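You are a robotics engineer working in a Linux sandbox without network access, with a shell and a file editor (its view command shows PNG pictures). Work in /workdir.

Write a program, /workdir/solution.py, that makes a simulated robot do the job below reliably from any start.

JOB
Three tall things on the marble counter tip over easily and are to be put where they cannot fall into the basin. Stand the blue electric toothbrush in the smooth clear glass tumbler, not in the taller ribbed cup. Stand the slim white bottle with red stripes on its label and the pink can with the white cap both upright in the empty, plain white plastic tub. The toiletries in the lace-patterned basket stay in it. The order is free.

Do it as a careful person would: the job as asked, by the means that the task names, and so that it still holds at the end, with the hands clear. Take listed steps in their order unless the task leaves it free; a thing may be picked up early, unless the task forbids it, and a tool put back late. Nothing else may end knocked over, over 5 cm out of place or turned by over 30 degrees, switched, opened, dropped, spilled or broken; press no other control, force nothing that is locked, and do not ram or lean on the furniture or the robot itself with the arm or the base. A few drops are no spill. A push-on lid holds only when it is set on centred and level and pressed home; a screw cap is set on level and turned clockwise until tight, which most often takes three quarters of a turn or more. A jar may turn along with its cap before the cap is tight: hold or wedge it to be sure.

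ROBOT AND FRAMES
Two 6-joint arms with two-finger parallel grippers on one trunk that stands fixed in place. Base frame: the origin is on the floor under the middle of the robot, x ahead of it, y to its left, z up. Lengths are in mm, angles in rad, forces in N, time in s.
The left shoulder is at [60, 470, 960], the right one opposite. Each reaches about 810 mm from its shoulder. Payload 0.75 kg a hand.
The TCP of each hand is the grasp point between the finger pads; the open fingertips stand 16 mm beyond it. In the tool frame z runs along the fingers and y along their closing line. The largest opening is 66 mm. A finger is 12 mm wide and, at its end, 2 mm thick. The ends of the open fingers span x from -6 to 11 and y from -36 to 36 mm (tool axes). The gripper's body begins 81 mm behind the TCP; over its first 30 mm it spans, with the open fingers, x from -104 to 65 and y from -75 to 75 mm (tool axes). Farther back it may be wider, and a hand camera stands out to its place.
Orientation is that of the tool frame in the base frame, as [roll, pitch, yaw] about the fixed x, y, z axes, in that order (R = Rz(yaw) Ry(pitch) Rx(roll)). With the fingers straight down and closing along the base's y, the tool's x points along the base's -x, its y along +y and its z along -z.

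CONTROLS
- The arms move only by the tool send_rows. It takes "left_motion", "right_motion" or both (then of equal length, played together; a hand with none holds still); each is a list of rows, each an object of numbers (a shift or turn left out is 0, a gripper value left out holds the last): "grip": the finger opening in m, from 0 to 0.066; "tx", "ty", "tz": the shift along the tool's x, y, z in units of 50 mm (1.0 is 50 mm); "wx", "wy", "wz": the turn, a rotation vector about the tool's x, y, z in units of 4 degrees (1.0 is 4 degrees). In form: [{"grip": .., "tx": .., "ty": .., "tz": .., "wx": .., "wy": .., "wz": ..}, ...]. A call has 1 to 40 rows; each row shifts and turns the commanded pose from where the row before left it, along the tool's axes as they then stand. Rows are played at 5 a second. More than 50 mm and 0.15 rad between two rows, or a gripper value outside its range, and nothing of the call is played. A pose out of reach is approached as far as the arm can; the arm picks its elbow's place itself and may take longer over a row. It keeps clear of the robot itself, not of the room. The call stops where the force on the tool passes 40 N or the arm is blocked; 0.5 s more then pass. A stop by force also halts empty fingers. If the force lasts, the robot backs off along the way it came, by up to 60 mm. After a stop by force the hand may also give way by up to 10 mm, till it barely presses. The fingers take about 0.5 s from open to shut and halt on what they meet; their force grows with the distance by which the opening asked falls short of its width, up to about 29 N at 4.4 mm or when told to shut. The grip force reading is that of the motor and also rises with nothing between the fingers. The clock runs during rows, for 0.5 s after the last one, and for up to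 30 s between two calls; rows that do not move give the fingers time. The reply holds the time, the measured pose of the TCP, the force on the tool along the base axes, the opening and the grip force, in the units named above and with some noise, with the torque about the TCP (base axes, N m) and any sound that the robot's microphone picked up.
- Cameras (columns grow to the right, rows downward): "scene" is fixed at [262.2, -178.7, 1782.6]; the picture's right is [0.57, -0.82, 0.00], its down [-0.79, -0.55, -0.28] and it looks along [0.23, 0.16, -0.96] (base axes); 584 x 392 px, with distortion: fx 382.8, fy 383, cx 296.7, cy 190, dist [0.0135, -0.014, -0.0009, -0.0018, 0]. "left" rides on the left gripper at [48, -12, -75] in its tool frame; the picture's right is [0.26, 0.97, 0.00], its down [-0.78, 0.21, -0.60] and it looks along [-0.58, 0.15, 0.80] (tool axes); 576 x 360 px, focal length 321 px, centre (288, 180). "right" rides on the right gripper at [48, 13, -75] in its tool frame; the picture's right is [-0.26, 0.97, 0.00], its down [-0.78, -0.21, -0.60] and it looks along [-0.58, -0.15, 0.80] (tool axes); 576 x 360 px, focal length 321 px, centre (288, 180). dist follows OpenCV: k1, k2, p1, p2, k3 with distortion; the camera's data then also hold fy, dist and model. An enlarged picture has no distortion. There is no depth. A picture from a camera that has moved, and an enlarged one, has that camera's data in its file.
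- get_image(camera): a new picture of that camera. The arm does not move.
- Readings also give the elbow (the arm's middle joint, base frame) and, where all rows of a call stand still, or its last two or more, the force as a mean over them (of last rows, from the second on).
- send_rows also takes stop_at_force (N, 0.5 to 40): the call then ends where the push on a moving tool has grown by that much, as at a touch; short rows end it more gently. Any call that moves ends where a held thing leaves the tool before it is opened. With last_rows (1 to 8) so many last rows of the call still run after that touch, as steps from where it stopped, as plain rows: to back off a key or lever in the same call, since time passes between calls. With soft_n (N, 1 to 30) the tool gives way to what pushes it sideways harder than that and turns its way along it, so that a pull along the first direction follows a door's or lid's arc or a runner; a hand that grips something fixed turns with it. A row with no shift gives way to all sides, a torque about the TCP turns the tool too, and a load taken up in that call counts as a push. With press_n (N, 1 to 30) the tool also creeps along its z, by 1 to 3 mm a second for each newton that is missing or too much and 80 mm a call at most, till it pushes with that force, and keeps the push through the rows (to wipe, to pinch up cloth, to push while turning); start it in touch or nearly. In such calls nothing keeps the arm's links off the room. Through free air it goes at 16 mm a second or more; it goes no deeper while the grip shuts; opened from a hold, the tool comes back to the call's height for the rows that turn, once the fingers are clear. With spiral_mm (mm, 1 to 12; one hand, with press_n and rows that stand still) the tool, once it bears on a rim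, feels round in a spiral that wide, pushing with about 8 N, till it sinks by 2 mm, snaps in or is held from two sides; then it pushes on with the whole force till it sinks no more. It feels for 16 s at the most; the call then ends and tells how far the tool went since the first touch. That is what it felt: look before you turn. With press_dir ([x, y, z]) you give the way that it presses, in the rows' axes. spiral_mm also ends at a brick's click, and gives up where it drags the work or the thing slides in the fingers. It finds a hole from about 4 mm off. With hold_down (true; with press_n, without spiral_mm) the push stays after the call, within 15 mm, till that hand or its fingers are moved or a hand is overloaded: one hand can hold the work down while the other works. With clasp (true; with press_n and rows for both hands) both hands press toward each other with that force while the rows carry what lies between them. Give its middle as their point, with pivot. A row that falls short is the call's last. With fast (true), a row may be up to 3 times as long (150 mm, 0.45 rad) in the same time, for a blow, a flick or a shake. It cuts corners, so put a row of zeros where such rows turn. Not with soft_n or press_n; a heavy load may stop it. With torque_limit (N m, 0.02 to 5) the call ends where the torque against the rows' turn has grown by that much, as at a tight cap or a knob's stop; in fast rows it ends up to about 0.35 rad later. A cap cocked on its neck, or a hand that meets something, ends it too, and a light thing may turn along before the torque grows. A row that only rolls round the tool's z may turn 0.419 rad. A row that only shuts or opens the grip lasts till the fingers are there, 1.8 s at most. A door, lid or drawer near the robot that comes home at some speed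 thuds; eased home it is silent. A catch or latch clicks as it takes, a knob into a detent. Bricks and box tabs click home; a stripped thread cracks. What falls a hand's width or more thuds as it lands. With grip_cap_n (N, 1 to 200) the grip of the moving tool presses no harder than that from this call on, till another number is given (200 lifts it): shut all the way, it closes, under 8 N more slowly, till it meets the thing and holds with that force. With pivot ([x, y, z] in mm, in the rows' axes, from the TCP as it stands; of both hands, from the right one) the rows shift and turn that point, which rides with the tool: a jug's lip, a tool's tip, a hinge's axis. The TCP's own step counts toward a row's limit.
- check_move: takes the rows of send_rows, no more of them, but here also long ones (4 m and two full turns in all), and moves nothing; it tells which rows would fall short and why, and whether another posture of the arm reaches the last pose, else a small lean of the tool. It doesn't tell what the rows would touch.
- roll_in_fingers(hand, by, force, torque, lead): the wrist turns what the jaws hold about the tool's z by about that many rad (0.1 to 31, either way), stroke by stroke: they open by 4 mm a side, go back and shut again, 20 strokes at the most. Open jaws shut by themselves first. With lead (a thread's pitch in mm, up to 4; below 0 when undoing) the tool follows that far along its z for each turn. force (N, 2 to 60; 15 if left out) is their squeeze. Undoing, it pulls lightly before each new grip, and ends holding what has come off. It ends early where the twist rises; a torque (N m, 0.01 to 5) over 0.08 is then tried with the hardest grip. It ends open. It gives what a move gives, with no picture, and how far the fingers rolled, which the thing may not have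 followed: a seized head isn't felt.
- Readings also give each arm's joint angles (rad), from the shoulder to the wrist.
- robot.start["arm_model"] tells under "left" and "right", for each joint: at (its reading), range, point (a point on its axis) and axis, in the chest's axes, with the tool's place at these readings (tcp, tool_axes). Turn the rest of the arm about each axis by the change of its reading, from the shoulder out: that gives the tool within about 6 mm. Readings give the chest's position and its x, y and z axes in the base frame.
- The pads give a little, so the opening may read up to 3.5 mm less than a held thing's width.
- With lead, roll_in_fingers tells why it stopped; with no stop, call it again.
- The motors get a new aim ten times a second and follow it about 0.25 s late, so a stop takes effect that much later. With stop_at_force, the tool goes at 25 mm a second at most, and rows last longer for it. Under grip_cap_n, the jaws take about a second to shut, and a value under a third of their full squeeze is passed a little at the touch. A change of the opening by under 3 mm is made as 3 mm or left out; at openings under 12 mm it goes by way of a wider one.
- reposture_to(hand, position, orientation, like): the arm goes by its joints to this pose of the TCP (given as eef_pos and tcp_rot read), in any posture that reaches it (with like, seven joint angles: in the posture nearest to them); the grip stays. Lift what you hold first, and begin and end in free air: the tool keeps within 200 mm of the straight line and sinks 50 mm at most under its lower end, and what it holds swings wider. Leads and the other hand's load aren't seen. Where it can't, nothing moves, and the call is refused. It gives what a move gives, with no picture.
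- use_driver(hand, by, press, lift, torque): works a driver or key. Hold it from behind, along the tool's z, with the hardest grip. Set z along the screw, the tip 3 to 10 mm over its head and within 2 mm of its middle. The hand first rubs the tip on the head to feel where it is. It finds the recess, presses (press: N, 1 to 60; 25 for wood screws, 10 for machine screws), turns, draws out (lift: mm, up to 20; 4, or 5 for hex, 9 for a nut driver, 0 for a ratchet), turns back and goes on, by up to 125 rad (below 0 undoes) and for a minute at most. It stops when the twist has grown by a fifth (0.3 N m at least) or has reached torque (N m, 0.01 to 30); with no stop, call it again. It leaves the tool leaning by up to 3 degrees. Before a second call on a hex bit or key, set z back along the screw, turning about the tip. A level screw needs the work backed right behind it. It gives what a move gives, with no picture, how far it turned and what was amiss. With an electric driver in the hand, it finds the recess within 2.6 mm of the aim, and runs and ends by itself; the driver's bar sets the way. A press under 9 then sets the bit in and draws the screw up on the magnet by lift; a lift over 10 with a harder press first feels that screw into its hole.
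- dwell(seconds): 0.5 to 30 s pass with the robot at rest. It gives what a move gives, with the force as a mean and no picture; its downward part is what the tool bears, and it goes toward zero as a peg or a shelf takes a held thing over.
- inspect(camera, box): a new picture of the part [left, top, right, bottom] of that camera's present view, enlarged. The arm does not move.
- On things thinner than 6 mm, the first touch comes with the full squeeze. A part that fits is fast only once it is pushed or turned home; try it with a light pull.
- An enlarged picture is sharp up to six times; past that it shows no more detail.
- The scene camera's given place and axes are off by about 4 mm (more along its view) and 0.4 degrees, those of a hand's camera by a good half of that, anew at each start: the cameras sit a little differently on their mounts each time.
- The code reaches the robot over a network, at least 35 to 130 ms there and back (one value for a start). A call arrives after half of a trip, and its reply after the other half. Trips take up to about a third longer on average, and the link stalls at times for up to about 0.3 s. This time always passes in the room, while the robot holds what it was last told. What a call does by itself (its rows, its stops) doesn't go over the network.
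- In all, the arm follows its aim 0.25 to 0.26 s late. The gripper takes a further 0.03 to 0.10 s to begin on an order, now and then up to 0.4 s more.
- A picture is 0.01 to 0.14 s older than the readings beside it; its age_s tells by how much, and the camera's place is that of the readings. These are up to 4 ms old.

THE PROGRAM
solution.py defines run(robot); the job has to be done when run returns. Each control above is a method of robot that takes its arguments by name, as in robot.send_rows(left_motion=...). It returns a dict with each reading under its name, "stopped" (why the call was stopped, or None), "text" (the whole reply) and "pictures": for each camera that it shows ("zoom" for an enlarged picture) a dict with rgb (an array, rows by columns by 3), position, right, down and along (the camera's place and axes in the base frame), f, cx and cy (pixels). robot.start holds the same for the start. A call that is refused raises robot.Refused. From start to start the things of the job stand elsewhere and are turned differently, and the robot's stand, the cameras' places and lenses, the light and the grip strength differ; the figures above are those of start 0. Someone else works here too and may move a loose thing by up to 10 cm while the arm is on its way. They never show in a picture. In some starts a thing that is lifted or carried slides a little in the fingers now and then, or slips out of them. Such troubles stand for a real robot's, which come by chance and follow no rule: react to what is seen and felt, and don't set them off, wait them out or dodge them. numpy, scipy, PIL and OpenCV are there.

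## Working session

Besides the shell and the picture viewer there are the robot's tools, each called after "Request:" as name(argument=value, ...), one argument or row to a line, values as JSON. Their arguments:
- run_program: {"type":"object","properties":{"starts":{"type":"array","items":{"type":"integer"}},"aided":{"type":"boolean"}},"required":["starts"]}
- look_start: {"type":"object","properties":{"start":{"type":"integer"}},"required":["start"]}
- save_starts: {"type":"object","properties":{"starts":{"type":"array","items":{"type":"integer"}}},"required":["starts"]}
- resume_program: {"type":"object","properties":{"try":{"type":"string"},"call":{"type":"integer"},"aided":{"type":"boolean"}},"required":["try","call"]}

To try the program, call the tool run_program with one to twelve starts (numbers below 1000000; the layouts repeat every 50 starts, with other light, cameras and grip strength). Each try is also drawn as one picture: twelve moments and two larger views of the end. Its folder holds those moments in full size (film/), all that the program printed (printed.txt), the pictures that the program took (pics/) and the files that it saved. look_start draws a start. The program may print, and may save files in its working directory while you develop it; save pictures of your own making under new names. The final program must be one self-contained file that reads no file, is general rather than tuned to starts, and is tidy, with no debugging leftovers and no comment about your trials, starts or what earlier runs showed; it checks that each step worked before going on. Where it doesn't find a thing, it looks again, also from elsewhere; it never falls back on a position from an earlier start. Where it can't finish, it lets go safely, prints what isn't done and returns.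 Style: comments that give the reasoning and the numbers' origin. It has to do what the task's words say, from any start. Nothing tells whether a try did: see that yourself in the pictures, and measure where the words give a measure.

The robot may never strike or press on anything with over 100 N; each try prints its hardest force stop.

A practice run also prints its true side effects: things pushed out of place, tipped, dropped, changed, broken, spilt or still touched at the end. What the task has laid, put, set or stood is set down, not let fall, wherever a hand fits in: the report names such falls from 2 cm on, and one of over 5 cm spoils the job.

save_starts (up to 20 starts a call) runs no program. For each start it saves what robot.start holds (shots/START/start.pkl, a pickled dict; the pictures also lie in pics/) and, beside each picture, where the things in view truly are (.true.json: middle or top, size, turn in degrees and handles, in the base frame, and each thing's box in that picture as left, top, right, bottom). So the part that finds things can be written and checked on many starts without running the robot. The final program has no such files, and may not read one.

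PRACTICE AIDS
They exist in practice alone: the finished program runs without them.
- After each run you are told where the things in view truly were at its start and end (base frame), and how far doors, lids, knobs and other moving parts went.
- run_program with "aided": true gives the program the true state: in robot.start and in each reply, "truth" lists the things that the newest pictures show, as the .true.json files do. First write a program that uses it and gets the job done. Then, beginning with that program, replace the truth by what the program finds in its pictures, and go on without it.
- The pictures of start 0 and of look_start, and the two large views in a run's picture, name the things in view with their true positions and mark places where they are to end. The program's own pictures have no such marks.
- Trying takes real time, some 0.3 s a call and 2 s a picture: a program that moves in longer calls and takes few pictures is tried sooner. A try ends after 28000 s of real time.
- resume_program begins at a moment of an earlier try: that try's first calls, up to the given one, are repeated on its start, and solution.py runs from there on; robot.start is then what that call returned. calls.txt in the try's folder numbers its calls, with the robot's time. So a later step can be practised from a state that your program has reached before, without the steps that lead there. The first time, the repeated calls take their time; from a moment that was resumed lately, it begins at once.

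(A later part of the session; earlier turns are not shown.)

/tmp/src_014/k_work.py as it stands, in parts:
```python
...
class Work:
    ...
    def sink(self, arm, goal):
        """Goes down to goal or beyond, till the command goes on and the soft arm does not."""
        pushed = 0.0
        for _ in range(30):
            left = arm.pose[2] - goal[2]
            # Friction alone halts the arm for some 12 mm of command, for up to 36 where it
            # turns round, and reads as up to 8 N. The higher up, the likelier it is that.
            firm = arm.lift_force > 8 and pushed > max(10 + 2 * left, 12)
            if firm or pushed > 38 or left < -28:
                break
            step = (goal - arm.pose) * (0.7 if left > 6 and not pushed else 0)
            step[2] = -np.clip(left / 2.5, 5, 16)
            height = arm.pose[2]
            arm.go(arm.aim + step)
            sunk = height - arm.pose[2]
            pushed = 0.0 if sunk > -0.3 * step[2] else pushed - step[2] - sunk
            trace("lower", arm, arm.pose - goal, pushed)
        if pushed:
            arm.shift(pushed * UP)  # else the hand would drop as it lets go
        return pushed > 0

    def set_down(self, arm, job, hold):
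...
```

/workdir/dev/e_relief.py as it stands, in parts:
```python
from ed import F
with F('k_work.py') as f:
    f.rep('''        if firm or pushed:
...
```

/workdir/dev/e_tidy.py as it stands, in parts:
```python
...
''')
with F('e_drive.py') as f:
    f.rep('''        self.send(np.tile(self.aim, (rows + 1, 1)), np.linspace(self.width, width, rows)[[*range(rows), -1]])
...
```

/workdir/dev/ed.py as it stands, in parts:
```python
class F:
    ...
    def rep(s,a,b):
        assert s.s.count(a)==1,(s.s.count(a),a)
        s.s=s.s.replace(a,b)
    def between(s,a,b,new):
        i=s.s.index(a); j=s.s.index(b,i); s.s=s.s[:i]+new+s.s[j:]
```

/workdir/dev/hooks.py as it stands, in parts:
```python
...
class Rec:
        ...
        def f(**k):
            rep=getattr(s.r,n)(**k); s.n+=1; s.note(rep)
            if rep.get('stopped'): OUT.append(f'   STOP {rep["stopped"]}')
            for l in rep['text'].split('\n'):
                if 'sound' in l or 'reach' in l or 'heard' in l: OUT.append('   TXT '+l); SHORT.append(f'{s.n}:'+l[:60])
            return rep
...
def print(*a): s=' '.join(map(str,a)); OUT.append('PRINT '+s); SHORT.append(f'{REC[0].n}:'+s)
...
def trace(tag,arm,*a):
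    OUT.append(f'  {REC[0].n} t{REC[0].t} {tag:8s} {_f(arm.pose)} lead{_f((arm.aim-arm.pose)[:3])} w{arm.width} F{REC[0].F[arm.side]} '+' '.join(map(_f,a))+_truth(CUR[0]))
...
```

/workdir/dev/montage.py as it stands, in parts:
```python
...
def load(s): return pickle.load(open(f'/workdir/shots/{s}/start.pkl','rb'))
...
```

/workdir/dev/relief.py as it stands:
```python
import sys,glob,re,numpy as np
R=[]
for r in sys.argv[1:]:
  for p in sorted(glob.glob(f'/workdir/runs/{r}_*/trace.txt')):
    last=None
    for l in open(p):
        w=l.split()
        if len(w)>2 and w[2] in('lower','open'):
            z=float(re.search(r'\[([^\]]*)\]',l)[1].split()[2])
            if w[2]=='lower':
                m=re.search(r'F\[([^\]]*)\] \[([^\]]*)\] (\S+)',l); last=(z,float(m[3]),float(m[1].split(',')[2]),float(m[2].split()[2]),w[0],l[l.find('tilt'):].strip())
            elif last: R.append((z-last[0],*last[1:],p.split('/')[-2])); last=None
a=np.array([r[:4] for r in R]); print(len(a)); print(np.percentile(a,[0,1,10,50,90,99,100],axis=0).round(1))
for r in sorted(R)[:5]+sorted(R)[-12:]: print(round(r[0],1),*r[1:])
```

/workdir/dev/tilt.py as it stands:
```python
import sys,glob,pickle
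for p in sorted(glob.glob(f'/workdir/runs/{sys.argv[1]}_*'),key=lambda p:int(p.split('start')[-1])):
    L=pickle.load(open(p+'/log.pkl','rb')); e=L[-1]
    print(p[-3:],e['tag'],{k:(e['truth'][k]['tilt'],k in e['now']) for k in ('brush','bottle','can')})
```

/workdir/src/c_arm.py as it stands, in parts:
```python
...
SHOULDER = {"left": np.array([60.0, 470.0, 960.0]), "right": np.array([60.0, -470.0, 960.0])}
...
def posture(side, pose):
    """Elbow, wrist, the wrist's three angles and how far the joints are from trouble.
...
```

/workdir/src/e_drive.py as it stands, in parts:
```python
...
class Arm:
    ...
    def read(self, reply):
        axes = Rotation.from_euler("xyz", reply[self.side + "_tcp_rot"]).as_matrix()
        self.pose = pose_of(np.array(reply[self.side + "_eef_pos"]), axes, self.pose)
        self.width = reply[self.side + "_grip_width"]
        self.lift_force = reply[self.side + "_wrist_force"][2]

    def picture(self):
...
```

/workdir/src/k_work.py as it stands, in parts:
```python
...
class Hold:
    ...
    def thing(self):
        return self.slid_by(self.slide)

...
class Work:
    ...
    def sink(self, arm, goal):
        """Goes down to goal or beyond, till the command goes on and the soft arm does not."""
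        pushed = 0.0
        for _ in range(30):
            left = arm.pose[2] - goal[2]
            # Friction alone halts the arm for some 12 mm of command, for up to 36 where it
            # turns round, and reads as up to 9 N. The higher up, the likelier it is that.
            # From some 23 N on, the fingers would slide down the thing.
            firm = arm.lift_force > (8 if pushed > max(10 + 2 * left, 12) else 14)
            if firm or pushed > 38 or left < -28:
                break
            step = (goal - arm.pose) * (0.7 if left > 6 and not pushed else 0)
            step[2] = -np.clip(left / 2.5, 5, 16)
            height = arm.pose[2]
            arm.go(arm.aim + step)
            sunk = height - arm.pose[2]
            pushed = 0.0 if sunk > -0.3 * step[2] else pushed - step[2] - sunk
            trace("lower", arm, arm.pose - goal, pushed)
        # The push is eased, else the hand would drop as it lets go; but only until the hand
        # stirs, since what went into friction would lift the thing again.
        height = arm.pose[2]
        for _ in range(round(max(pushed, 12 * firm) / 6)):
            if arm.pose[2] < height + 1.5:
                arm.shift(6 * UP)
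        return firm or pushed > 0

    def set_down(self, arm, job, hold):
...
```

```bash
cd /workdir; python dev/tilt.py 021 | grep -v "{'brush': (0, True), 'bottle': (0, True), 'can': (0, True)}"; python dev/relief.py 021 | tail -8;  awk '/JOB brush/{c++} c==1' runs/021_start152/trace.txt | grep -v '^found\|^tub\|^bottle\|^can\|^sight\|approach' | cut -c1-200 | head -42; echo;  awk '/JOB brush/{c++} c==1' runs/021_start155/trace.txt | grep -v '^found\|^tub\|^bottle\|^can\|^sight\|approach' | cut -c1-200 | head -36
```

```text
1.6 14.6 8.9 -1.6 44 tilt 1 z[907.0, 1123.0] 021_start153
1.6 40.2 5.6 0.1 108 tilt 2 z[895.0, 1077.0] 021_start156
2.0 19.5 8.5 -1.9 82 tilt 0 z[899.0, 1041.0] 021_start159
2.4 19.5 11.4 -0.2 45 tilt 1 z[907.0, 1122.0] 021_start162
4.1 25.6 10.9 -0.7 108 tilt 0 z[895.0, 1037.0] 021_start158
4.9 24.7 9.4 -2.7 141 tilt 2 z[899.0, 1043.0] 021_start153
5.8 39.71 8.1 0.5 32 tilt 2 z[895.0, 1076.0] 021_start158
6.7 15.1 8.1 -1.1 92 tilt 1 z[907.0, 1122.0] 021_start160
JOB brush right 0.13 [ 487.6 -138.5 1055.    67.5   30.     0. ] [ 601.3 -180.4 1067.    52.5   30.     0. ] 160 brush@[ 599.5 -182.8  907. ] ax[0. 0.] T[484.0, -145.0, 1002.0] tilt 0 z[895.0, 1110.0]
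way 44.51 [209.8  44.5] T[484.0, -145.0, 1002.0] tilt 0 z[895.0, 1110.0]
glass 0.92 glass@[ 599.5 -182.9  895. ] ax[0. 0.] False T[596.0, -186.0, 941.0] tilt 0 z[895.0, 987.0]
brush 0.84 brush@[ 486.6 -141.3  895. ] ax[0. 0.] T[484.0, -145.0, 1002.0] tilt 0 z[895.0, 1110.0]
  21 t37.7 shut     [ 493.9 -146.4 1061.2   67.6   29.7   -0.1] lead[1.  0.4 6.7] w7.8 F[-3.8, -2.2, 2.3]  T[486.0, -146.0, 1003.0] tilt 1 z[895.0, 1111.0]
  22 t39.5 rise     [ 496.  -146.  1075.3   67.4   30.9    1. ] lead[-1.1  0.  22.6] w7.8 F[-6.7, -2.2, -9.1]  T[488.0, -146.0, 1017.0] tilt 2 z[909.0, 1126.0]
  23 t40.9 rise     [ 496.  -145.1 1082.3   67.5   30.6    1.1] lead[-3.2 -1.3 31.5] w7.8 F[2.5, -0.2, -9.1]  T[488.0, -145.0, 1024.0] tilt 2 z[916.0, 1132.0]
hold 0.41 0.28 [-0.1 -1.4  0.1] 7.80 T[488.0, -145.0, 1024.0] tilt 2 z[916.0, 1133.0]
way 12.83 [12.8 34.7] T[488.0, -145.0, 1024.0] tilt 2 z[916.0, 1133.0]
  25 t43.5 carried  [ 493.1 -184.7 1155.4   65.    30.1    0.7] lead[-4.6 -4.7 29.2] w9.9 F[0.5, 1.2, -12.0] 15 5 [-1.3 -4.1 -2.5 -0.3  0.3  0.2] T[492.0, -178.0, 1055.0] tilt 4 z[947.0, 1164.0]
hold 0.17 43.35 [-0.  -1.   0.1] 9.90 T[490.0, -178.0, 1055.0] tilt 4 z[947.0, 1164.0]
way 33.55 [50.  33.8] T[490.0, -178.0, 1055.0] tilt 4 z[947.0, 1164.0]
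  27 t46.3 carried  [ 515.7 -209.6 1251.8   55.9   28.4   -1.3] lead[ 3.6 -4.6  8.6] w11.7 F[-18.4, -5.2, -16.7] 77 0 [  8.   -0.6 -20.8   0.    1.5   1.8] T[520.0, -202.0, 1149.0] tilt 6 z[1040.0, 12
hold 0.19 47.14 [ 0.2 -2.1 -0.2] 11.70 T[518.0, -201.0, 1149.0] tilt 6 z[1040.0, 1258.0]
glass 0.92 glass@[ 599.4 -182.7  895. ] ax[0. 0.] False T[596.0, -186.0, 941.0] tilt 0 z[895.0, 987.0]
way 31.66 [64.4 33.7] T[518.0, -200.0, 1149.0] tilt 6 z[1041.0, 1258.0]
  30 t49.4 carried  [ 606.8 -191.1 1219.8   52.2   30.1   -0. ] lead[ 1.  -4.1 10.2] w11.7 F[-28.2, -7.3, -19.2] 119 0 [-2.3  0.2  1.1  0.3 -0.2  0.3] T[609.0, -185.0, 1117.0] tilt 5 z[1009.0, 1226.0]
hold 0.15 47.44 [-0.  -0.3  0.1] 11.70 T[608.0, -185.0, 1118.0] tilt 4 z[1009.0, 1226.0]
glass 0.11 glass@[ 636.2 -189.2  895. ] ax[0. 0.] True T[596.0, -186.0, 941.0] tilt 0 z[895.0, 987.0]
  33 t51.3 lower    [ 612.3 -188.6 1196.    52.3   30.5    0.7] lead[-6.1 -6.1 18. ] w11.7 F[27.6, 8.7, 17.0] [ 7.8  2.3 76.8 -0.2  0.6  0.5] 0.00 T[613.0, -184.0, 1094.0] tilt 4 z[985.0, 1202.0]
hold 0.17 49.24 [-0.4 -0.4  0.7] 11.70 T[608.0, -184.0, 1111.0] tilt 4 z[1003.0, 1220.0]
TROUBLE the brush does not come to rest at its place 0 T[608.0, -184.0, 1111.0] tilt 4 z[1003.0, 1220.0]
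  37 t55.8 rise     [ 604.6 -192.1 1210.8   52.2   31.6    1.1] lead[-9.1 -6.  29.5] w11.7 F[-1.6, -0.5, -9.4]  T[602.0, -186.0, 1108.0] tilt 3 z[1000.0, 1217.0]
  38 t57.5 rise     [ 598.2 -193.6 1225.8   52.7   30.2    0.7] lead[-10.5  -6.9  31.6] w11.7 F[30.2, 8.7, 14.6]  T[598.0, -186.0, 1123.0] tilt 4 z[1015.0, 1232.0]
way 12.84 [35.2 12.8] T[598.0, -186.0, 1123.0] tilt 4 z[1015.0, 1232.0]
  39 t60.5 carried  [ 486.2 -196.2 1192.9   63.4   28.4   -1.1] lead[-2.6 -1.6  6.9] w11.1 F[7.0, 1.2, 7.1] 80 0 [  7.9   5.2 -24.7   0.3   1.5   1.4] T[481.0, -188.0, 1091.0] tilt 5 z[982.0, 1199.0]
hold 0.16 42.85 [ 0.1 -3.4 -0. ] 11.10 T[484.0, -189.0, 1090.0] tilt 4 z[982.0, 1199.0]
way 13.06 [55.8 13.1] T[484.0, -189.0, 1090.0] tilt 4 z[982.0, 1199.0]
  41 t63.1 carried  [ 487.3 -149.9 1125.3   67.5   29.8    0.4] lead[2.6 0.6 9.6] w11.1 F[-15.9, -7.9, -7.1] 119 0 [ 5.4  1.7  2.3 -0.   0.  -0.2] T[484.0, -145.0, 1022.0] tilt 2 z[914.0, 1130.0]
hold 0.18 44.77 [-0.1  1.1  0.3] 11.10 T[487.0, -147.0, 1022.0] tilt 3 z[913.0, 1131.0]
  43 t64.9 lower    [ 490.4 -148.1 1119.1   67.6   30.     0.2] lead[3.2 0.2 7.7] w11.1 F[-10.0, -6.2, -2.3] [-2.3  0.1 14.6  0.1  0.2  0. ] 0.00 T[490.0, -145.0, 1016.0] tilt 3 z[907.0, 1124.0]
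  44 t66.2 lower    [ 492.7 -146.9 1118.3   67.8   29.6   -0.2] lead[ 2.5 -1.1  2.6] w11.1 F[1.7, 1.0, 5.6] [ 0.   1.3 13.8  0.3 -0.3 -0.4] 5.04 T[487.0, -141.0, 1015.0] tilt 3 z[906.0, 1123.0]
  45 t67.4 lower    [ 493.5 -146.5 1111.7   67.7   29.6   -0.1] lead[ 1.7 -1.5  3.7] w11.1 F[0.9, 0.1, 5.1] [ 0.8  1.7  7.2  0.2 -0.2 -0.3] 0.00 T[489.0, -141.0, 1008.0] tilt 3 z[900.0, 1117.0]
  46 t68.6 lower    [ 492.9 -146.7 1107.3   67.8   29.5   -0.2] lead[ 1.7 -2.5  3.1] w11.1 F[1.8, 1.0, 5.9] [ 0.2  1.5  2.8  0.3 -0.3 -0.4] 0.00 T[491.0, -142.0, 1004.0] tilt 3 z[896.0, 1112.0]
  47 t69.9 lower    [ 493.4 -145.9 1106.3   67.5   28.9   -0.2] lead[ 1.2 -3.3 -0.9] w11.1 F[6.4, 2.4, 9.2] [ 0.7  2.3  1.8  0.  -0.9 -0.4] 4.00 T[487.0, -140.0, 1003.0] tilt 3 z[895.0, 1111.0]
  48 t71.1 lower    [ 493.8 -145.1 1105.9   67.5   28.1   -0.1] lead[ 0.8 -4.1 -5.5] w11.1 F[13.4, 5.9, 15.4] [ 1.1  3.1  1.4  0.  -1.8 -0.3] 8.60 T[487.0, -140.0, 1003.0] tilt 3 z[895.0, 1111.0]
  51 t76.4 open     [ 492.6 -146.6 1106.2   67.4   29.2    0.5] lead[ 2.  -2.6  6.2] w66.0 F[-1.8, 0.0, 0.3]  T[486.0, -135.0, 1002.0] tilt 0 z[895.0, 1110.0]
  52 t79.2 back     [ 472.7 -212.4 1122.6   67.4   30.2    1.1] lead[-5.7 -3.9 16.7] w66.0 F[17.5, 6.3, 3.7]  T[486.0, -135.0, 1002.0] tilt 0 z[895.0, 1110.0]
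PRINT the brush does not come to rest at its place; looking again
way 36.95 [ 36.9 217.9] T[486.0, -135.0, 1002.0] tilt 0 z[895.0, 1110.0]
glass 0.92 glass@[ 599.3 -183.   895. ] ax[0. 0.] False T[596.0, -186.0, 941.0] tilt 0 z[895.0, 987.0]
brush 0.83 brush@[ 489.  -131.1  895. ] ax[0. 0.] T[486.0, -135.0, 1002.0] tilt 0 z[895.0, 1110.0]

JOB brush right 0.01 [ 498.4 -206.7 1055.     0.    30.     0. ] [ 589.7 -179.1 1067.     0.    30.     0. ] 160 brush@[ 586.7 -179.1  907. ] ax[0. 0.] T[495.0, -209.0, 1002.0] tilt 0 z[895.0, 1110.0]
way 44.51 [203.3  44.5] T[495.0, -209.0, 1002.0] tilt 0 z[895.0, 1110.0]
glass 0.87 glass@[ 586.7 -179.1  895. ] ax[0. 0.] False T[587.0, -181.0, 941.0] tilt 0 z[895.0, 987.0]
brush 0.88 brush@[ 495.5 -206.8  895. ] ax[0. 0.] T[495.0, -209.0, 1002.0] tilt 0 z[895.0, 1110.0]
  117 t169.2 shut     [ 492.8 -193.8 1060.9    0.2   30.2   -0.2] lead[2.2 0.7 5.2] w7.6 F[-4.9, -7.6, 0.3]  T[495.0, -206.0, 1003.0] tilt 1 z[895.0, 1111.0]
  118 t170.9 rise     [ 494.1 -191.5 1076.9    0.1   31.1   -1.3] lead[ 0.9 -1.6 19.2] w7.6 F[-3.6, -5.8, -9.3]  T[495.0, -205.0, 1018.0] tilt 3 z[910.0, 1127.0]
  119 t172.3 rise     [ 494.2 -190.5 1084.8    0.4   30.9   -1.1] lead[-0.5 -4.9 25.3] w7.6 F[4.6, 4.9, -7.7]  T[495.0, -203.0, 1026.0] tilt 2 z[917.0, 1134.0]
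hold 0.27 -0.80 [-0.1  2.   0.3] 7.60 T[495.0, -203.0, 1026.0] tilt 2 z[918.0, 1134.0]
way 28.51 [28.5 32.2] T[495.0, -203.0, 1026.0] tilt 2 z[918.0, 1134.0]
  121 t174.0 carried  [ 492.8 -193.2 1101.7   -0.2   30.6   -0.7] lead[-1.7 -4.3 26. ] w7.6 F[1.7, -0.4, -11.3] 2 3 [-1.   0.2  0.8 -0.3  0.2 -0.3] T[494.0, -205.0, 1042.0] tilt 2 z[934.0, 1151.0]
hold 0.25 -0.43 [-0.5  1.8  0.8] 7.60 T[494.0, -205.0, 1042.0] tilt 2 z[934.0, 1151.0]
glass 0.82 glass@[ 586.7 -179.   895. ] ax[0. 0.] False T[587.0, -181.0, 941.0] tilt 0 z[895.0, 987.0]
way 29.81 [29.8 32.2] T[487.0, -208.0, 1012.0] tilt 14 z[902.0, 1121.0]
  124 t177.3 carried  [ 503.9 -198.5 1245.4    2.2   29.4    0.8] lead[ 2.7 -4.2  8.3] w7.6 F[-12.9, -12.3, -13.7] 58 2 [  4.6  -0.2 -17.6   0.4   0.9  -1.4] T[497.0, -204.0, 1152.0] tilt 14 z[1044.0,
hold 0.16 34.74 [-0.4  2.2  0.7] 7.60 T[497.0, -204.0, 1152.0] tilt 14 z[1044.0, 1261.0]
glass 0.22 glass@[ 588.2 -179.4  895. ] ax[0. 0.] True T[587.0, -181.0, 941.0] tilt 0 z[895.0, 987.0]
way 31.08 [64.8 31.1] T[498.0, -204.0, 1152.0] tilt 14 z[1044.0, 1261.0]
  127 t179.9 carried  [ 583.5 -167.2 1209.4    0.4   30.2   -0.4] lead[ 1.7 -5.1  9.1] w7.6 F[-19.8, -16.7, -16.8] 119 0 [-0.6 -1.   0.1 -0.4 -0.1 -0.1] T[576.0, -174.0, 1116.0] tilt 15 z[1008.0, 1225
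hold 0.16 33.78 [-0.1  2.3  0.2] 7.60 T[576.0, -174.0, 1116.0] tilt 15 z[1008.0, 1225.0]
glass 0.46 glass@[ 585.5 -178.8  895. ] ax[0. 0.] True T[587.0, -181.0, 941.0] tilt 0 z[895.0, 987.0]
  130 t181.7 lower    [ 589.4 -165.7 1184.7    0.2   30.6   -1. ] lead[-5.  -7.1 17.8] w7.6 F[20.1, 18.5, 14.7] [ 6.5  2.5 78.2  0.2  0.5 -0.5] 0.00 T[580.0, -173.0, 1092.0] tilt 17 z[984.0, 1200.0]
hold 0.17 35.29 [-0.1  1.   0.2] 7.60 T[578.0, -175.0, 1097.0] tilt 17 z[989.0, 1205.0]
TROUBLE the brush does not come to rest at its place 0 T[578.0, -175.0, 1097.0] tilt 17 z[989.0, 1205.0]
  133 t185.0 rise     [ 579.9 -174.2 1201.9    0.1   31.7   -2.2] lead[ -8.7 -10.   32.3] w7.6 F[6.8, 4.1, -4.6]  T[568.0, -182.0, 1110.0] tilt 18 z[1001.0, 1218.0]
  134 t186.3 rise     [ 574.1 -178.7 1218.7   -0.1   30.6   -1.2] lead[ -7.9 -10.6  28.4] w7.6 F[19.4, 16.8, 10.6]  T[564.0, -185.0, 1126.0] tilt 17 z[1018.0, 1234.0]
way 28.79 [36.7 28.8] T[564.0, -185.0, 1126.0] tilt 17 z[1018.0, 1234.0]
  135 t189.3 carried  [ 469.7 -212.1 1159.1    0.6   28.7    0.8] lead[-0.7 -3.   9. ] w7.6 F[5.8, 6.6, 5.3] 99 0 [  7.2   7.5 -19.4   0.4   1.5  -1.4] T[464.0, -219.0, 1067.0] tilt 14 z[959.0, 1175.0
hold 0.13 37.97 [-0.4  2.2  0.7] 7.60 T[464.0, -219.0, 1067.0] tilt 14 z[959.0, 1175.0]
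way 28.65 [49.1 28.7] T[464.0, -219.0, 1067.0] tilt 14 z[959.0, 1175.0]
  137 t191.3 carried  [ 486.4 -198.3 1124.7    0.3   30.    -0.8] lead[ 4.  -0.2  8.2] w7.6 F[-11.4, -11.4, -5.7] 119 0 [ 5.1  2.5 -1.  -0.3  0.1  0.3] T[479.0, -208.0, 1033.0] tilt 15 z[925.0, 1142.0
hold 0.17 36.51 [-0.1  2.3  0.3] 7.60 T[479.0, -208.0, 1033.0] tilt 15 z[925.0, 1142.0]
  139 t192.9 lower    [ 491.4 -194.9 1121.1    0.3   29.4   -0.2] lead[ 2.3 -1.8  1.1] w7.6 F[0.7, 2.4, 4.4] [-0.1  0.9 23.8  0.3 -0.7  0.4] 7.68 T[486.0, -204.0, 1030.0] tilt 14 z[921.0, 1138.0]
  140 t194.3 lower    [ 492.3 -195.  1111.1    0.2   29.3   -0.2] lead[ 1.4 -1.7  1.5] w7.6 F[0.3, 2.2, 5.8] [ 0.8  0.8 13.8  0.2 -0.8  0.4] 0.00 T[487.0, -204.0, 1020.0] tilt 14 z[911.0, 1128.0]
  141 t195.6 lower    [ 491.4 -195.8 1104.5    0.1   29.8   -0.2] lead[ 1.8 -1.5  2.6] w7.6 F[-3.6, -2.9, 0.0] [-0.1 -0.   7.2  0.1 -0.3  0.3] 0.00 T[485.0, -205.0, 1013.0] tilt 15 z[905.0, 1122.0]
  142 t196.8 lower    [ 491.8 -196.  1100.    -0.2   30.1   -0.6] lead[ 1.5 -1.3  2.1] w7.6 F[1.7, 3.0, 5.8] [ 0.3 -0.2  2.7 -0.2  0.1 -0. ] 0.00 T[485.0, -206.0, 1009.0] tilt 15 z[900.0, 1118.0]
  143 t197.9 lower    [ 491.9 -196.3 1095.3   -0.2   30.    -0.5] lead[ 1.4 -1.   1.8] w7.6 F[1.2, 2.5, 5.7] [ 0.4 -0.5 -2.  -0.2 -0.1  0. ] 0.00 T[486.0, -206.0, 1004.0] tilt 15 z[896.0, 1113.0]
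```

```bash
cd /workdir; cat > dev/holdtilt.py <<'E'
import sys,glob,re,numpy as np
for r in sys.argv[1:]:
  for p in sorted(glob.glob(f'/workdir/runs/{r}_*/trace.txt')):
    job=None; seq=[]
    def flush():
        if seq and job and not fallen and (max(s[0] for s in seq)>8 or max(s[1] for s in seq)>7): print(p.split('/')[-2],job,' '.join(f'{a:.0f}/{b}' for a,b in seq))
    for l in open(p):
        w=l.split()
        if not w: continue
        if w[0]=='JOB':
            flush(); job=w[1]; seq=[]; m=re.search(r'tilt (\d+)',l); fallen=bool(m and int(m[1])>5)
        if w[0]=='hold':
            m=re.search(r'tilt (\d+)',l)
            if m: seq.append((float(w[2]),int(m[1])))
    flush()
E
python dev/holdtilt.py 010 011 012 013 015 018 020 021 | sort -k2,2 -s
```

```text
Traceback (most recent call last):
  File "/workdir/dev/holdtilt.py", line 14, in <module>
    if m: seq.append((float(w[2]),int(m[1])))
                      ~~~~~^^^^^^
ValueError: could not convert string to float: 'bottle@[110.4'
```

```bash
cd /workdir; cat > dev/borne.py <<'E'
import sys,glob,re,numpy as np
sys.path.insert(0,'/workdir'); import solution as S
R=[]
for r in sys.argv[1:]:
  for p in sorted(glob.glob(f'/workdir/runs/{r}_*/trace.txt')):
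    k=0
    for l in open(p):
        w=l.split()
        if not w: continue
        if w[0]=='JOB':
            side=w[2]; name=w[1]; k+=1
        if len(w)>2 and w[2]=='lower':
            pose=np.array(re.search(r'\[([^\]]*)\]',l)[1].split(),float); pose[3:]/=57.3
            m=re.search(r'F\[([^\]]*)\] \[([^\]]*)\] (\S+) T.*tilt (\d+) z\[([\d.]+)',l)
            if not m: continue
            F=np.array(m[1].split(','),float); left=float(m[2].split()[2]); pushed=float(m[3]); foot=float(m[5])
            out=S.posture(side,pose)[1]-S.SHOULDER[side]; h=out[:2]
            eff=F[2]-(F[:2]@h)*out[2]/(h@h)
            R.append((F[2],eff,left,pushed,foot,p.split('/')[-2],w[0],name))
import pickle; pickle.dump(R,open('/tmp/borne.pkl','wb'))
a=np.array([r[:5] for r in R]); names=np.array([r[7] for r in R])
floor=np.where(names=='brush',907,899)
air=a[:,4]>floor+2
np.set_printoptions(suppress=True)
for tag,m in (('air moving',air&(a[:,3]==0)),('air stalled',air&(a[:,3]>0)),('down p<6',~air&(a[:,3]>0)&(a[:,3]<6)),('down p6-12',~air&(a[:,3]>=6)&(a[:,3]<12)),('down p12-18',~air&(a[:,3]>=12)&(a[:,3]<18)),('down p>18',~air&(a[:,3]>=18))):
    print(tag,m.sum()); print(np.percentile(a[m,:2],[0,1,10,50,90,99,100],axis=0).T.round(1))
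for r,ai in zip(R,air):
    if ai and (r[0]>11 or r[1]>8): print(round(r[0],1),round(r[1],1),*r[2:])
E
python dev/borne.py 012 013 015 018 020 021
```

```text
air moving 1622
[[-11.6  -4.2   1.7   4.5   5.9   7.1  17. ]
 [-11.5 -10.5  -8.    3.    4.5   5.3   6. ]]
air stalled 88
[[ -8.2  -8.1  -1.4   1.8   4.3   6.3  11.8]
 [-10.3  -9.7  -6.8  -0.7   3.5   5.    5.1]]
down p<6 238
[[ -4.9  -0.9   3.6   7.4   9.9  11.5  12.6]
 [-10.4  -8.8  -3.8   5.5   7.6   8.8   9.2]]
down p6-12 236
[[-3.4  0.5  5.7  9.8 12.8 15.  15.5]
 [-9.6 -8.3 -2.   7.4  9.4 11.7 11.8]]
down p12-18 229
[[ 1.8  3.   7.8 12.  15.1 18.1 20.3]
 [-7.2 -6.   0.1  9.1 11.9 14.8 19. ]]
down p>18 95
[[ 0.1  2.1  4.7  9.9 15.6 18.7 20.3]
 [-6.4 -5.3 -2.6  4.2 12.6 16.  16.9]]
11.8 1.7 72.6 13.0 970.0 018_start108 38 can
17.0 -3.7 76.8 0.0 985.0 021_start152 33 brush
14.7 -4.2 78.2 0.0 984.0 021_start155 130 brush
```

```bash
cd /workdir; python dev/holdtilt.py 011 012 013 015 018 020 021 | sort -k2,2 -s;  awk '/JOB brush/{c++} c>=1' runs/021_start155/trace.txt | grep -v '^found\|^tub\|^bottle\|^can\|^sight\|approach\|^glass\|^way' | cut -c1-200 | sed -n '30,62p' | sed 's/lead.*T\[/T[/'
```

```text
  147 t202.6 lower    [ 495.6 -196.7 1091.8    0.2   27.7   -0.1] T[488.0, -207.0, 1002.0] tilt 16 z[894.0, 1110.0]
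  150 t207.5 open     [ 491.1 -197.  1087.     0.1   30.    -0.3] T[561.0, -251.0, 910.0] tilt 90 z[888.0, 931.0]
  151 t210.2 back     [ 423.  -192.2 1103.6    0.1   30.7   -1.7] T[561.0, -251.0, 910.0] tilt 90 z[888.0, 931.0]
PRINT the brush does not come to rest at its place; looking again
brush 1.06 brush@[ 457.3 -208.   910. ] ax[ 52.8 -21.7] T[561.0, -251.0, 910.0] tilt 90 z[888.0, 931.0]
JOB brush right -2.31 [ 506.4 -231.2  920.7  -20.3  115.    23.9] [ 336.7 -152.3  950.   -37.5   30.     0. ] 55 brush@[ 342.3 -156.5  895. ] ax[0. 0.] T[561.0, -251.0, 910.0] tilt 90 z[888.0, 931.0]
brush 0.47 brush@[ 477.3 -225.2  895. ] ax[0. 0.] T[561.0, -251.0, 910.0] tilt 90 z[888.0, 931.0]
  175 t250.0 shut     [ 525.8 -237.8  905.   -21.   115.2   23. ] T[561.0, -253.0, 910.0] tilt 90 z[888.0, 931.0]
  176 t251.8 rise     [ 524.7 -237.3  919.6  -21.5  116.5   22.1] T[560.0, -253.0, 923.0] tilt 91 z[900.0, 947.0]
  177 t253.2 rise     [ 525.4 -236.3  928.2  -21.5  116.3   22.5] T[561.0, -252.0, 932.0] tilt 91 z[909.0, 955.0]
hold 0.53 20.64 [ 0.2  1.1 -0.4] 28.50 T[561.0, -252.0, 932.0] tilt 91 z[909.0, 955.0]
  179 t256.7 carried  [ 459.8 -238.5 1034.8  -28.7   83.8    7.4] T[487.0, -259.0, 1052.0] tilt 59 z[982.0, 1122.0]
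hold 0.45 0.63 [ 0.4  1.3 -1. ] 28.50 T[487.0, -259.0, 1052.0] tilt 59 z[981.0, 1122.0]
  181 t260.1 carried  [ 367.5 -187.1 1049.5  -34.6   43.5    1.5] T[381.0, -202.0, 1082.0] tilt 17 z[974.0, 118
hold 0.39 13.50 [-0.2  1.4  0.4] 28.50 T[380.0, -202.0, 1082.0] tilt 17 z[974.0, 1189.0]
  183 t262.7 carried  [ 355.  -157.9  977.1  -37.8   30.     0.1] T[363.0, -168.0, 1013.0] tilt 4 z[904.0, 1121.0]
hold 0.33 13.80 [0.  1.6 0. ] 28.50 T[363.0, -168.0, 1013.0] tilt 4 z[904.0, 1121.0]
  185 t264.4 lower    [ 355.4 -157.2  967.3  -37.5   29.9   -0.4] T[363.0, -168.0, 1003.0] tilt 4 z[894.0, 1112.0]
  186 t265.5 lower    [ 355.7 -157.   967.   -37.5   29.6   -0.1] T[363.0, -167.0, 1003.0] tilt 3 z[895.0, 1112.0]
  187 t266.7 lower    [ 356.  -156.8  966.6  -37.3   29.1    0.4] T[363.0, -167.0, 1003.0] tilt 3 z[895.0, 1111.0
hold 0.33 -6.41 [ 0.3  1.4 -0.6] 28.50 T[363.0, -167.0, 1003.0] tilt 3 z[895.0, 1111.0]
TROUBLE the brush does not come to rest at its place 0 T[363.0, -167.0, 1003.0] tilt 3 z[895.0, 1111.0]
  191 t270.6 lower    [ 355.9 -156.6  966.4  -37.2   28.8    0.6] T[363.0, -167.0, 1003.0] tilt 2 z[895.0, 1111.0
  194 t274.7 open     [ 355.  -157.   962.9  -37.2   29.9   -0.1] T[359.0, -168.0, 1002.0] tilt 0 z[895.0, 1110.0]
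  195 t277.5 back     [ 298.6 -115.7  990.5  -37.3   29.7   -0.4] T[359.0, -168.0, 1002.0] tilt 0 z[895.0, 1110.0]
PRINT the brush does not come to rest at its place; looking again
brush 0.73 brush@[ 358.3 -165.6  895. ] ax[0. 0.] T[359.0, -168.0, 1002.0] tilt 0 z[895.0, 1110.0]
JOB brush right 0.02 [ 359.1 -162.7 1055.    75.    24.     0. ] [ 590.4 -176.4 1067.    60.    24.     0. ] 160 brush@[ 588.9 -179.   907. ] ax[0. 0.] T[359.0, -168.0, 1002.0] tilt 0 z[895.0, 1110.0]
brush 0.86 brush@[ 358.2 -165.6  895. ] ax[0. 0.] T[359.0, -168.0, 1002.0] tilt 0 z[895.0, 1110.0]
  213 t308.0 shut     [ 355.4 -159.6 1053.4   75.    23.8   -3. ] T[359.0, -168.0, 1003.0] tilt 0 z[895.0, 1110.0]
  214 t309.7 rise     [ 358.7 -158.5 1067.7   75.    25.4   -1.7] T[360.0, -168.0, 1016.0] tilt 2 z[908.0, 1124.0]
  215 t311.1 rise     [ 355.2 -158.3 1083.8   75.2   23.9   -3.1] T[358.0, -166.0, 1032.0] tilt 0 z[924.0, 1139.0]
hold 0.37 2.16 [-0.3 -0.4  0.9] 6.80 T[358.0, -166.0, 1032.0] tilt 0 z[924.0, 1139.0]Traceback (most recent call last):
  File "/workdir/dev/holdtilt.py", line 14, in <module>
    if m: seq.append((float(w[2]),int(m[1])))
                      ~~~~~^^^^^^
ValueError: could not convert string to float: 'can@[133.4'
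```

```bash
cd /workdir; sed -i "s/if m: seq.append((float(w\[2\]),int(m\[1\])))/if m and '@' not in w[2]: seq.append((float(w[2]),int(m[1])))/" dev/holdtilt.py; python dev/holdtilt.py 011 012 013 015 016 017 018 020 021 | sort -k2,2 -s | cut -c1-120
```

```text
012_start52 bottle 14/0 -11/2
013_start58 bottle 23/0
015_start6 bottle 24/0
015_start8 bottle 19/1
016_start70 bottle 35/1
017_start63 bottle 27/1
017_start64 bottle 23/3
020_start126 bottle 18/3
021_start156 bottle 22/2
021_start158 bottle 16/1
013_start29 brush 17/1
017_start72 brush 14/1
018_start107 brush 12/2
018_start107 brush 30/1
020_start131 brush 21/1
021_start152 brush 0/2 43/4 47/6 47/4 49/4 43/4 45/3
021_start155 brush -1/2 -0/2 35/14 34/15 35/17 38/14 37/15
012_start29 can 18/0 19/1
012_start29 can 0/1 0/1 0/2 0/5 0/7 -0/10 -0/10 0/12 -0/12 0/14 1/1 0/1
012_start30 can 18/1 18/2
012_start34 can 0/2 0/1 0/3 0/7 0/10 0/12 -0/13 0/2 0/1
012_start52 can 0/1 4/1 9/3 8/3
013_start59 can 17/4
015_start15 can 15/1
015_start8 can 38/1 34/2
016_start71 can 0/5 0/6 1/5 0/5 0/3 6/11
017_start66 can 10/1
017_start66 can 14/1 14/1
017_start68 can 19/0
017_start68 can -2/0 4/2 4/2 4/3 8/1
017_start70 can 23/1
017_start71 can 6/2 6/3 6/3 6/7 6/2 6/7 6/8 5/6 6/7 7/8 6/5 7/4 8/4 7/5 6/5 6/5 6/5 6/5 7/5 7/4 7/4
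017_start71 can -1/2 0/3 1/5 1/9 -1/5 1/5 2/10 2/3 2/6 2/7 2/9 2/9 2/4 2/5 3/4 2/4 2/3 4/5 2/5 2/4 2/5 4/4 4/5 4/5 4/4 4
017_start71 can 1/1 1/3 1/3 1/1 1/4 1/5 1/5 2/1 2/5 2/5 2/6 2/6 3/7 3/7 3/8 3/7 3/8 3/7 3/8 3/4 3/5 3/3 3/3
017_start71 can 0/0 0/2 1/2 1/2 1/6 1/6 1/2 1/3 1/4 1/5 1/5 2/3 1/5 1/5 6/6 8/5 12/3 10/6 10/9 13/11 12/6 12/8 11/6
017_start72 can -0/1 0/2 3/1 9/2
018_start104 can -1/1 39/3 41/4 41/5
018_start109 can -0/3 -0/4 1/4 0/8
020_start134 can 21/2 21/4
020_start134 can 18/2
021_start156 can 27/1
021_start158 can 19/1
021_start159 can 16/2
021_start159 can -0/4 0/5 0/5 1/6 1/8
```

```bash
cd /workdir/dev; cat > e_firm.py <<'E'
from ed import F
with F('k_work.py') as f:
    f.rep('''            # Friction alone halts the arm for some 12 mm of command, for up to 36 where it
            # turns round, and reads as up to 9 N. The higher up, the likelier it is that.
            # From some 23 N on, the fingers would slide down the thing.
            firm = arm.lift_force > (8 if pushed > max(10 + 2 * left, 12) else 14)
''','''            # Friction alone halts the arm for some 12 mm of command, for up to 36 where it
            # turns round, and reads as up to 9 N then (as more while the arm still sinks).
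            # The higher up, the likelier a halt is only that. From some 23 N on, the
            # fingers would slide down the thing.
            firm = pushed > 0 and arm.lift_force > (8 if pushed > max(10 + 2 * left, 12) else 14)
''')
    f.rep("        return firm or pushed > 0\n","        return pushed > 0\n")
    f.rep('''        """Goes down to goal or beyond, till the command goes on and the soft arm does not."""
''','''        """Goes down till the command goes on and the soft arm does not; tells if it came to that."""
'''.replace("Goes down till the command goes on and the soft arm does not; tells if it came to that.","Goes down toward goal till the soft arm no longer follows; tells whether it halted."))
E
python e_firm.py; cd ..; python dev/build.py dev; sed -n '/def sink/,/def set_down/p' src/k_work.py; grep -A3 -B12 'STOP' runs/021_start160/trace.txt | cut -c1-200 | grep -v '^found'; python dev/summ.py 021 | grep -A6 start160
```

```text
1972 lines
    def sink(self, arm, goal):
        """Goes down toward goal till the soft arm no longer follows; tells whether it halted."""
        pushed = 0.0
        for _ in range(30):
            left = arm.pose[2] - goal[2]
            # Friction alone halts the arm for some 12 mm of command, for up to 36 where it
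            # turns round, and reads as up to 9 N then (as more while the arm still sinks).
            # The higher up, the likelier a halt is only that. From some 23 N on, the
            # fingers would slide down the thing.
            firm = pushed > 0 and arm.lift_force > (8 if pushed > max(10 + 2 * left, 12) else 14)
            if firm or pushed > 38 or left < -28:
                break
            step = (goal - arm.pose) * (0.7 if left > 6 and not pushed else 0)
            step[2] = -np.clip(left / 2.5, 5, 16)
            height = arm.pose[2]
            arm.go(arm.aim + step)
            sunk = height - arm.pose[2]
            pushed = 0.0 if sunk > -0.3 * step[2] else pushed - step[2] - sunk
            trace("lower", arm, arm.pose - goal, pushed)
        # The push is eased, else the hand would drop as it lets go; but only until the hand
        # stirs, since what went into friction would lift the thing again.
        height = arm.pose[2]
        for _ in range(round(max(pushed, 12 * firm) / 6)):
            if arm.pose[2] < height + 1.5:
                arm.shift(6 * UP)
        return pushed > 0

    def set_down(self, arm, job, hold):
  109 t182.7 approach [ 460.8  106.7 1031.5   22.4   12.5   -0.5] lead[ 1.8 -0.5 -1.6] w66.0 F[-8.2, 15.8, 0.7] [ 76.1  29.1 -17.3   0.1  -0.5   1.4] T[536.0, 133.0, 966.0] tilt 0 z[895.0, 1037.0]
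sight 0.30 bottle@[533.  136.5 888.2] ax[ 1.6 -0.3] [-0.4  0.   1.1] T[536.0, 133.0, 966.0] tilt 0 z[895.0, 1037.0]
  111 t191.2 approach [ 497.9  121.  1019.2   22.9   11.9    0.5] lead[ 2.3 -1.8 -2.3] w66.0 F[-10.8, 14.6, 1.1] [38.6 14.8 -4.  -0.4  0.1  0.3] T[536.0, 133.0, 966.0] tilt 0 z[895.0, 1037.0]
sight 0.29 bottle@[532.9 136.  889. ] ax[1.8 0. ] [0.3 0.2 0.7] T[536.0, 133.0, 966.0] tilt 0 z[895.0, 1037.0]
  113 t193.1 approach [ 521.7  129.1 1016.1   22.6   12.3    1. ] lead[ 2.3 -1.2 -1.5] w66.0 F[-10.9, 14.3, 0.5] [15.1  7.  -0.2 -0.1 -0.3 -0.3] T[536.0, 133.0, 966.0] tilt 0 z[895.0, 1037.0]
sight 0.27 bottle@[533.3 135.3 889.8] ax[1.8 0.6] [0.6 0.6 0.9] T[536.0, 133.0, 966.0] tilt 0 z[895.0, 1037.0]
  115 t194.8 approach [ 536.7  135.9 1018.1   22.1   11.7    1. ] lead[ 2.5 -1.  -3.7] w66.0 F[-10.1, 10.5, 1.8] [ 0.7  0.8 -1.3  0.4  0.3 -0.9] T[536.0, 133.0, 966.0] tilt 0 z[895.0, 1037.0]
  116 t197.7 shut     [ 537.   135.8 1017.8   22.3   11.8    1. ] lead[ 2.1 -0.9 -3.4] w20.3 F[-9.1, 11.5, 0.4]  T[536.0, 132.0, 966.0] tilt 0 z[895.0, 1037.0]
  117 t199.5 rise     [ 538.4  133.8 1026.1   21.8   12.3    3.1] lead[ 0.7  1.1 18.3] w20.3 F[-1.4, 2.8, -7.2]  T[536.0, 132.0, 974.0] tilt 3 z[902.0, 1046.0]
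  118 t201.0 rise     [ 537.8  135.2 1046.5   22.6   11.9    1.1] lead[-0.1  1.7 19.6] w10.4 F[3.2, -3.1, -6.7]  T[541.0, 128.0, 968.0] tilt 2 z[896.0, 1040.0]
hold 0.01 0.00 [-0.  -0.4  0. ] 10.40 T[539.0, 131.0, 966.0] tilt 0 z[895.0, 1038.0]
way 17.60 [17.6 17.6] T[539.0, 131.0, 966.0] tilt 0 z[895.0, 1038.0]
   STOP stopped in row 1 (left hand): the held thing left the tool; the commanded pose is now the measured one
TROUBLE the left arm was stopped: stopped in row 1 (left hand): the held thing left the tool; the commanded pose is now the measured one 0 T[539.0, 130.0, 966.0] tilt 0 z[895.0, 1037.0]
  121 t204.5 open     [ 537.8  135.3 1048.    22.6   11.8    0.8] lead[0.  0.  0.1] w56.9 F[-0.6, -0.3, -0.5]  T[539.0, 130.0, 966.0] tilt 0 z[895.0, 1037.0]
  122 t207.3 back     [ 471.9  105.1 1054.6   22.7   11.6    2.1] lead[-2.8  1.5 10.5] w56.9 F[11.4, -17.6, -1.5]  T[539.0, 130.0, 966.0] tilt 0 z[895.0, 1037.0]
021_start160
  can r c0.48 s.41 s.42 s.42 s.40 h.35 h.43 h.39 h.43 left3 t1 z[899 s.44
  brush r c0.23 s.38 s.39 s.45 s.42 h.37 h.29 h.29 left-1 t1 z[907 s.31
  bottle l c0.23 s.27 s.30 s.29 s.27 h.01 <STOP stopped in row 1 (left hand): the held thing left the t> <TROUBLE the left arm was stopped: stopped in row 1 (left han> <PRINT the left arm was stopped: stopped in row 1 (left hand)>
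  bottle l c0.23 s.25 s.29 s.26 s.26 h.14 way12.25 h.11 h.12 h.10 left4 t2 z[899 s.23
021_start161
  bottle l c0.21 s.23 s.32 s.31 s.32 h.19 h.22 h.21 h.18 left1 t1 z[899 s.27
```

```bash
cd /workdir; python dev/borne.py 011 012 013 015 016 017 018 020 021 | head -8; python - <<'E'
import pickle,numpy as np
R=pickle.load(open('/tmp/borne.pkl','rb'))
print('old only')
for fz,eff,left,pushed,foot,run,n,name in R:
    first=fz>8 and pushed>max(10+2*left,12)
    if not first and fz>14 and eff<=10: print(round(fz,1),round(eff,1),left,pushed,foot,run,n,name)
print('new only')
for fz,eff,left,pushed,foot,run,n,name in R:
    first=fz>8 and pushed>max(10+2*left,12)
    if not first and fz<=14 and eff>10: print(round(fz,1),round(eff,1),left,pushed,foot,run,n,name)
E
```

```text
air moving 2568
[[-11.6  -4.2   1.6   4.4   5.9   7.2  17. ]
 [-11.5 -10.5  -7.8   3.    4.5   5.6  10.1]]
air stalled 169
[[ -8.2  -7.5  -0.9   2.7  15.6  21.   23. ]
 [-10.3  -9.5  -5.8   0.6  13.4  18.8  20.5]]
down p<6 383
[[ -4.9  -0.6   3.6   7.4  10.   12.   12.7]
old only
14.4 9.2 1.1 9.6 907.0 012_start54 41 brush
15.5 8.4 41.2 14.8 939.0 016_start61 1210 can
15.8 9.3 -1.7 10.0 899.0 016_start63 171 bottle
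14.6 9.2 0.4 10.4 898.0 017_start66 200 bottle
14.7 8.5 5.3 9.8 898.0 018_start101 93 can
15.1 8.6 -1.0 9.4 899.0 018_start106 45 bottle
14.2 9.5 4.2 9.0 899.0 018_start107 121 bottle
14.5 9.2 0.3 9.8 899.0 020_start133 136 can
14.1 8.4 -1.4 10.3 907.0 020_start135 140 brush
17.0 -3.7 76.8 0.0 985.0 021_start152 33 brush
15.4 6.6 1.4 8.6 895.0 021_start152 48 brush
14.7 -4.2 78.2 0.0 984.0 021_start155 130 brush
14.6 9.3 2.2 9.5 907.0 021_start158 75 brush
new only
12.8 10.4 9.1 24.7 899.0 011_start20 88 can
13.8 10.6 12.6 15.07 898.0 011_start21 88 can
12.1 11.9 6.8 19.0 898.0 011_start24 191 bottle
13.5 11.7 7.4 19.1 899.0 011_start25 88 can
13.9 10.0 2.8 9.8 899.0 011_start29 85 can
12.4 10.8 0.5 9.7 907.0 011_start30 96 brush
13.0 11.0 30.7 24.75 895.0 011_start30 200 bottle
11.2 10.1 27.8 21.81 894.0 011_start30 435 bottle
13.5 13.0 27.7 32.81 894.0 011_start30 436 bottle
12.7 10.1 0.6 9.6 899.0 012_start55 42 bottle
13.1 10.1 3.8 14.8 899.0 012_start57 87 can
12.9 11.7 0.6 10.0 907.0 013_start30 93 brush
12.1 10.3 3.9 14.9 899.0 013_start53 93 can
10.5 10.3 4.5 10.3 899.0 015_start11 51 can
12.3 13.1 4.6 15.4 899.0 015_start11 52 can
12.2 11.8 -2.1 10.0 899.0 015_start18 162 bottle
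10.7 11.1 5.0 13.6 899.0 015_start3 90 can
10.5 10.1 47.2 0.0 942.0 016_start61 210 can
11.5 10.4 45.6 14.5 940.0 016_start61 778 can
12.0 10.9 -3.0 9.1 899.0 016_start62 90 can
10.8 10.8 -4.0 9.4 894.0 016_start65 180 can
10.8 10.1 0.3 9.7 907.0 016_start72 169 brush
9.5 10.0 47.4 0.0 942.0 017_start61 211 can
13.5 10.4 41.6 15.2 941.0 017_start61 333 can
12.9 10.4 -2.9 9.8 907.0 017_start64 241 brush
11.8 12.1 7.8 10.0 894.0 017_start65 168 bottle
13.2 10.0 6.9 20.3 899.0 017_start70 123 can
13.8 10.7 3.7 13.8 898.0 018_start100 92 can
12.0 10.9 3.2 14.5 899.0 018_start107 77 can
13.2 12.5 4.9 13.8 899.0 018_start111 94 can
13.0 10.9 7.6 19.3 899.0 020_start125 134 can
13.4 10.5 2.9 9.9 899.0 020_start129 93 can
13.1 10.1 -2.1 9.6 907.0 020_start130 94 brush
13.1 10.2 2.1 14.2 899.0 020_start133 91 bottle
13.7 12.0 8.0 14.9 899.0 020_start134 171 can
12.3 11.8 -3.3 9.2 899.0 021_start154 143 can
10.5 10.4 17.7 6.9 895.0 021_start155 186 brush
10.8 10.1 -5.2 9.9 898.0 021_start159 159 can
13.2 12.7 3.0 14.4 899.0 021_start160 47 can
13.3 11.8 3.4 15.9 899.0 021_start161 100 can
```

```bash
cd /workdir/dev; cat > e_firm2.py <<'E'
from ed import F
with F('e_drive.py') as f:
    f.rep('''        self.lift_force = reply[self.side + "_wrist_force"][2]
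''','''        self.force = np.array(reply[self.side + "_wrist_force"])

    def support(self):
        """The upward force without the elbow's friction, which reads along the whole arm."""
        out = posture(self.side, self.pose)[1] - SHOULDER[self.side]
        return self.force[2] - out[2] * (self.force[:2] @ out[:2]) / (out[:2] @ out[:2])
''')
with F('k_work.py') as f:
    f.between("            # Friction alone halts the arm for some 12","            if firm or pushed > 38",
'''            # Friction alone halts the arm for some 12 mm of command, and for up to 36 where
            # it turns round; the higher up, the likelier a halt is only that. The shoulder's
            # friction reads as up to 6 N of support; from 23 N on, the fingers would slide.
            halted = pushed > max(10 + 2 * left, 12)
            firm = (halted and arm.force[2] > 8) or arm.support() > 10
''')
    f.rep("        return pushed > 0\n","        return firm or pushed > 0\n")
E
python e_firm2.py; cd ..; grep -n lift_force src/*.py dev/hooks.py dev/drop*.py dev/pert.py; python dev/build.py dev
```

```text
1977 lines
```

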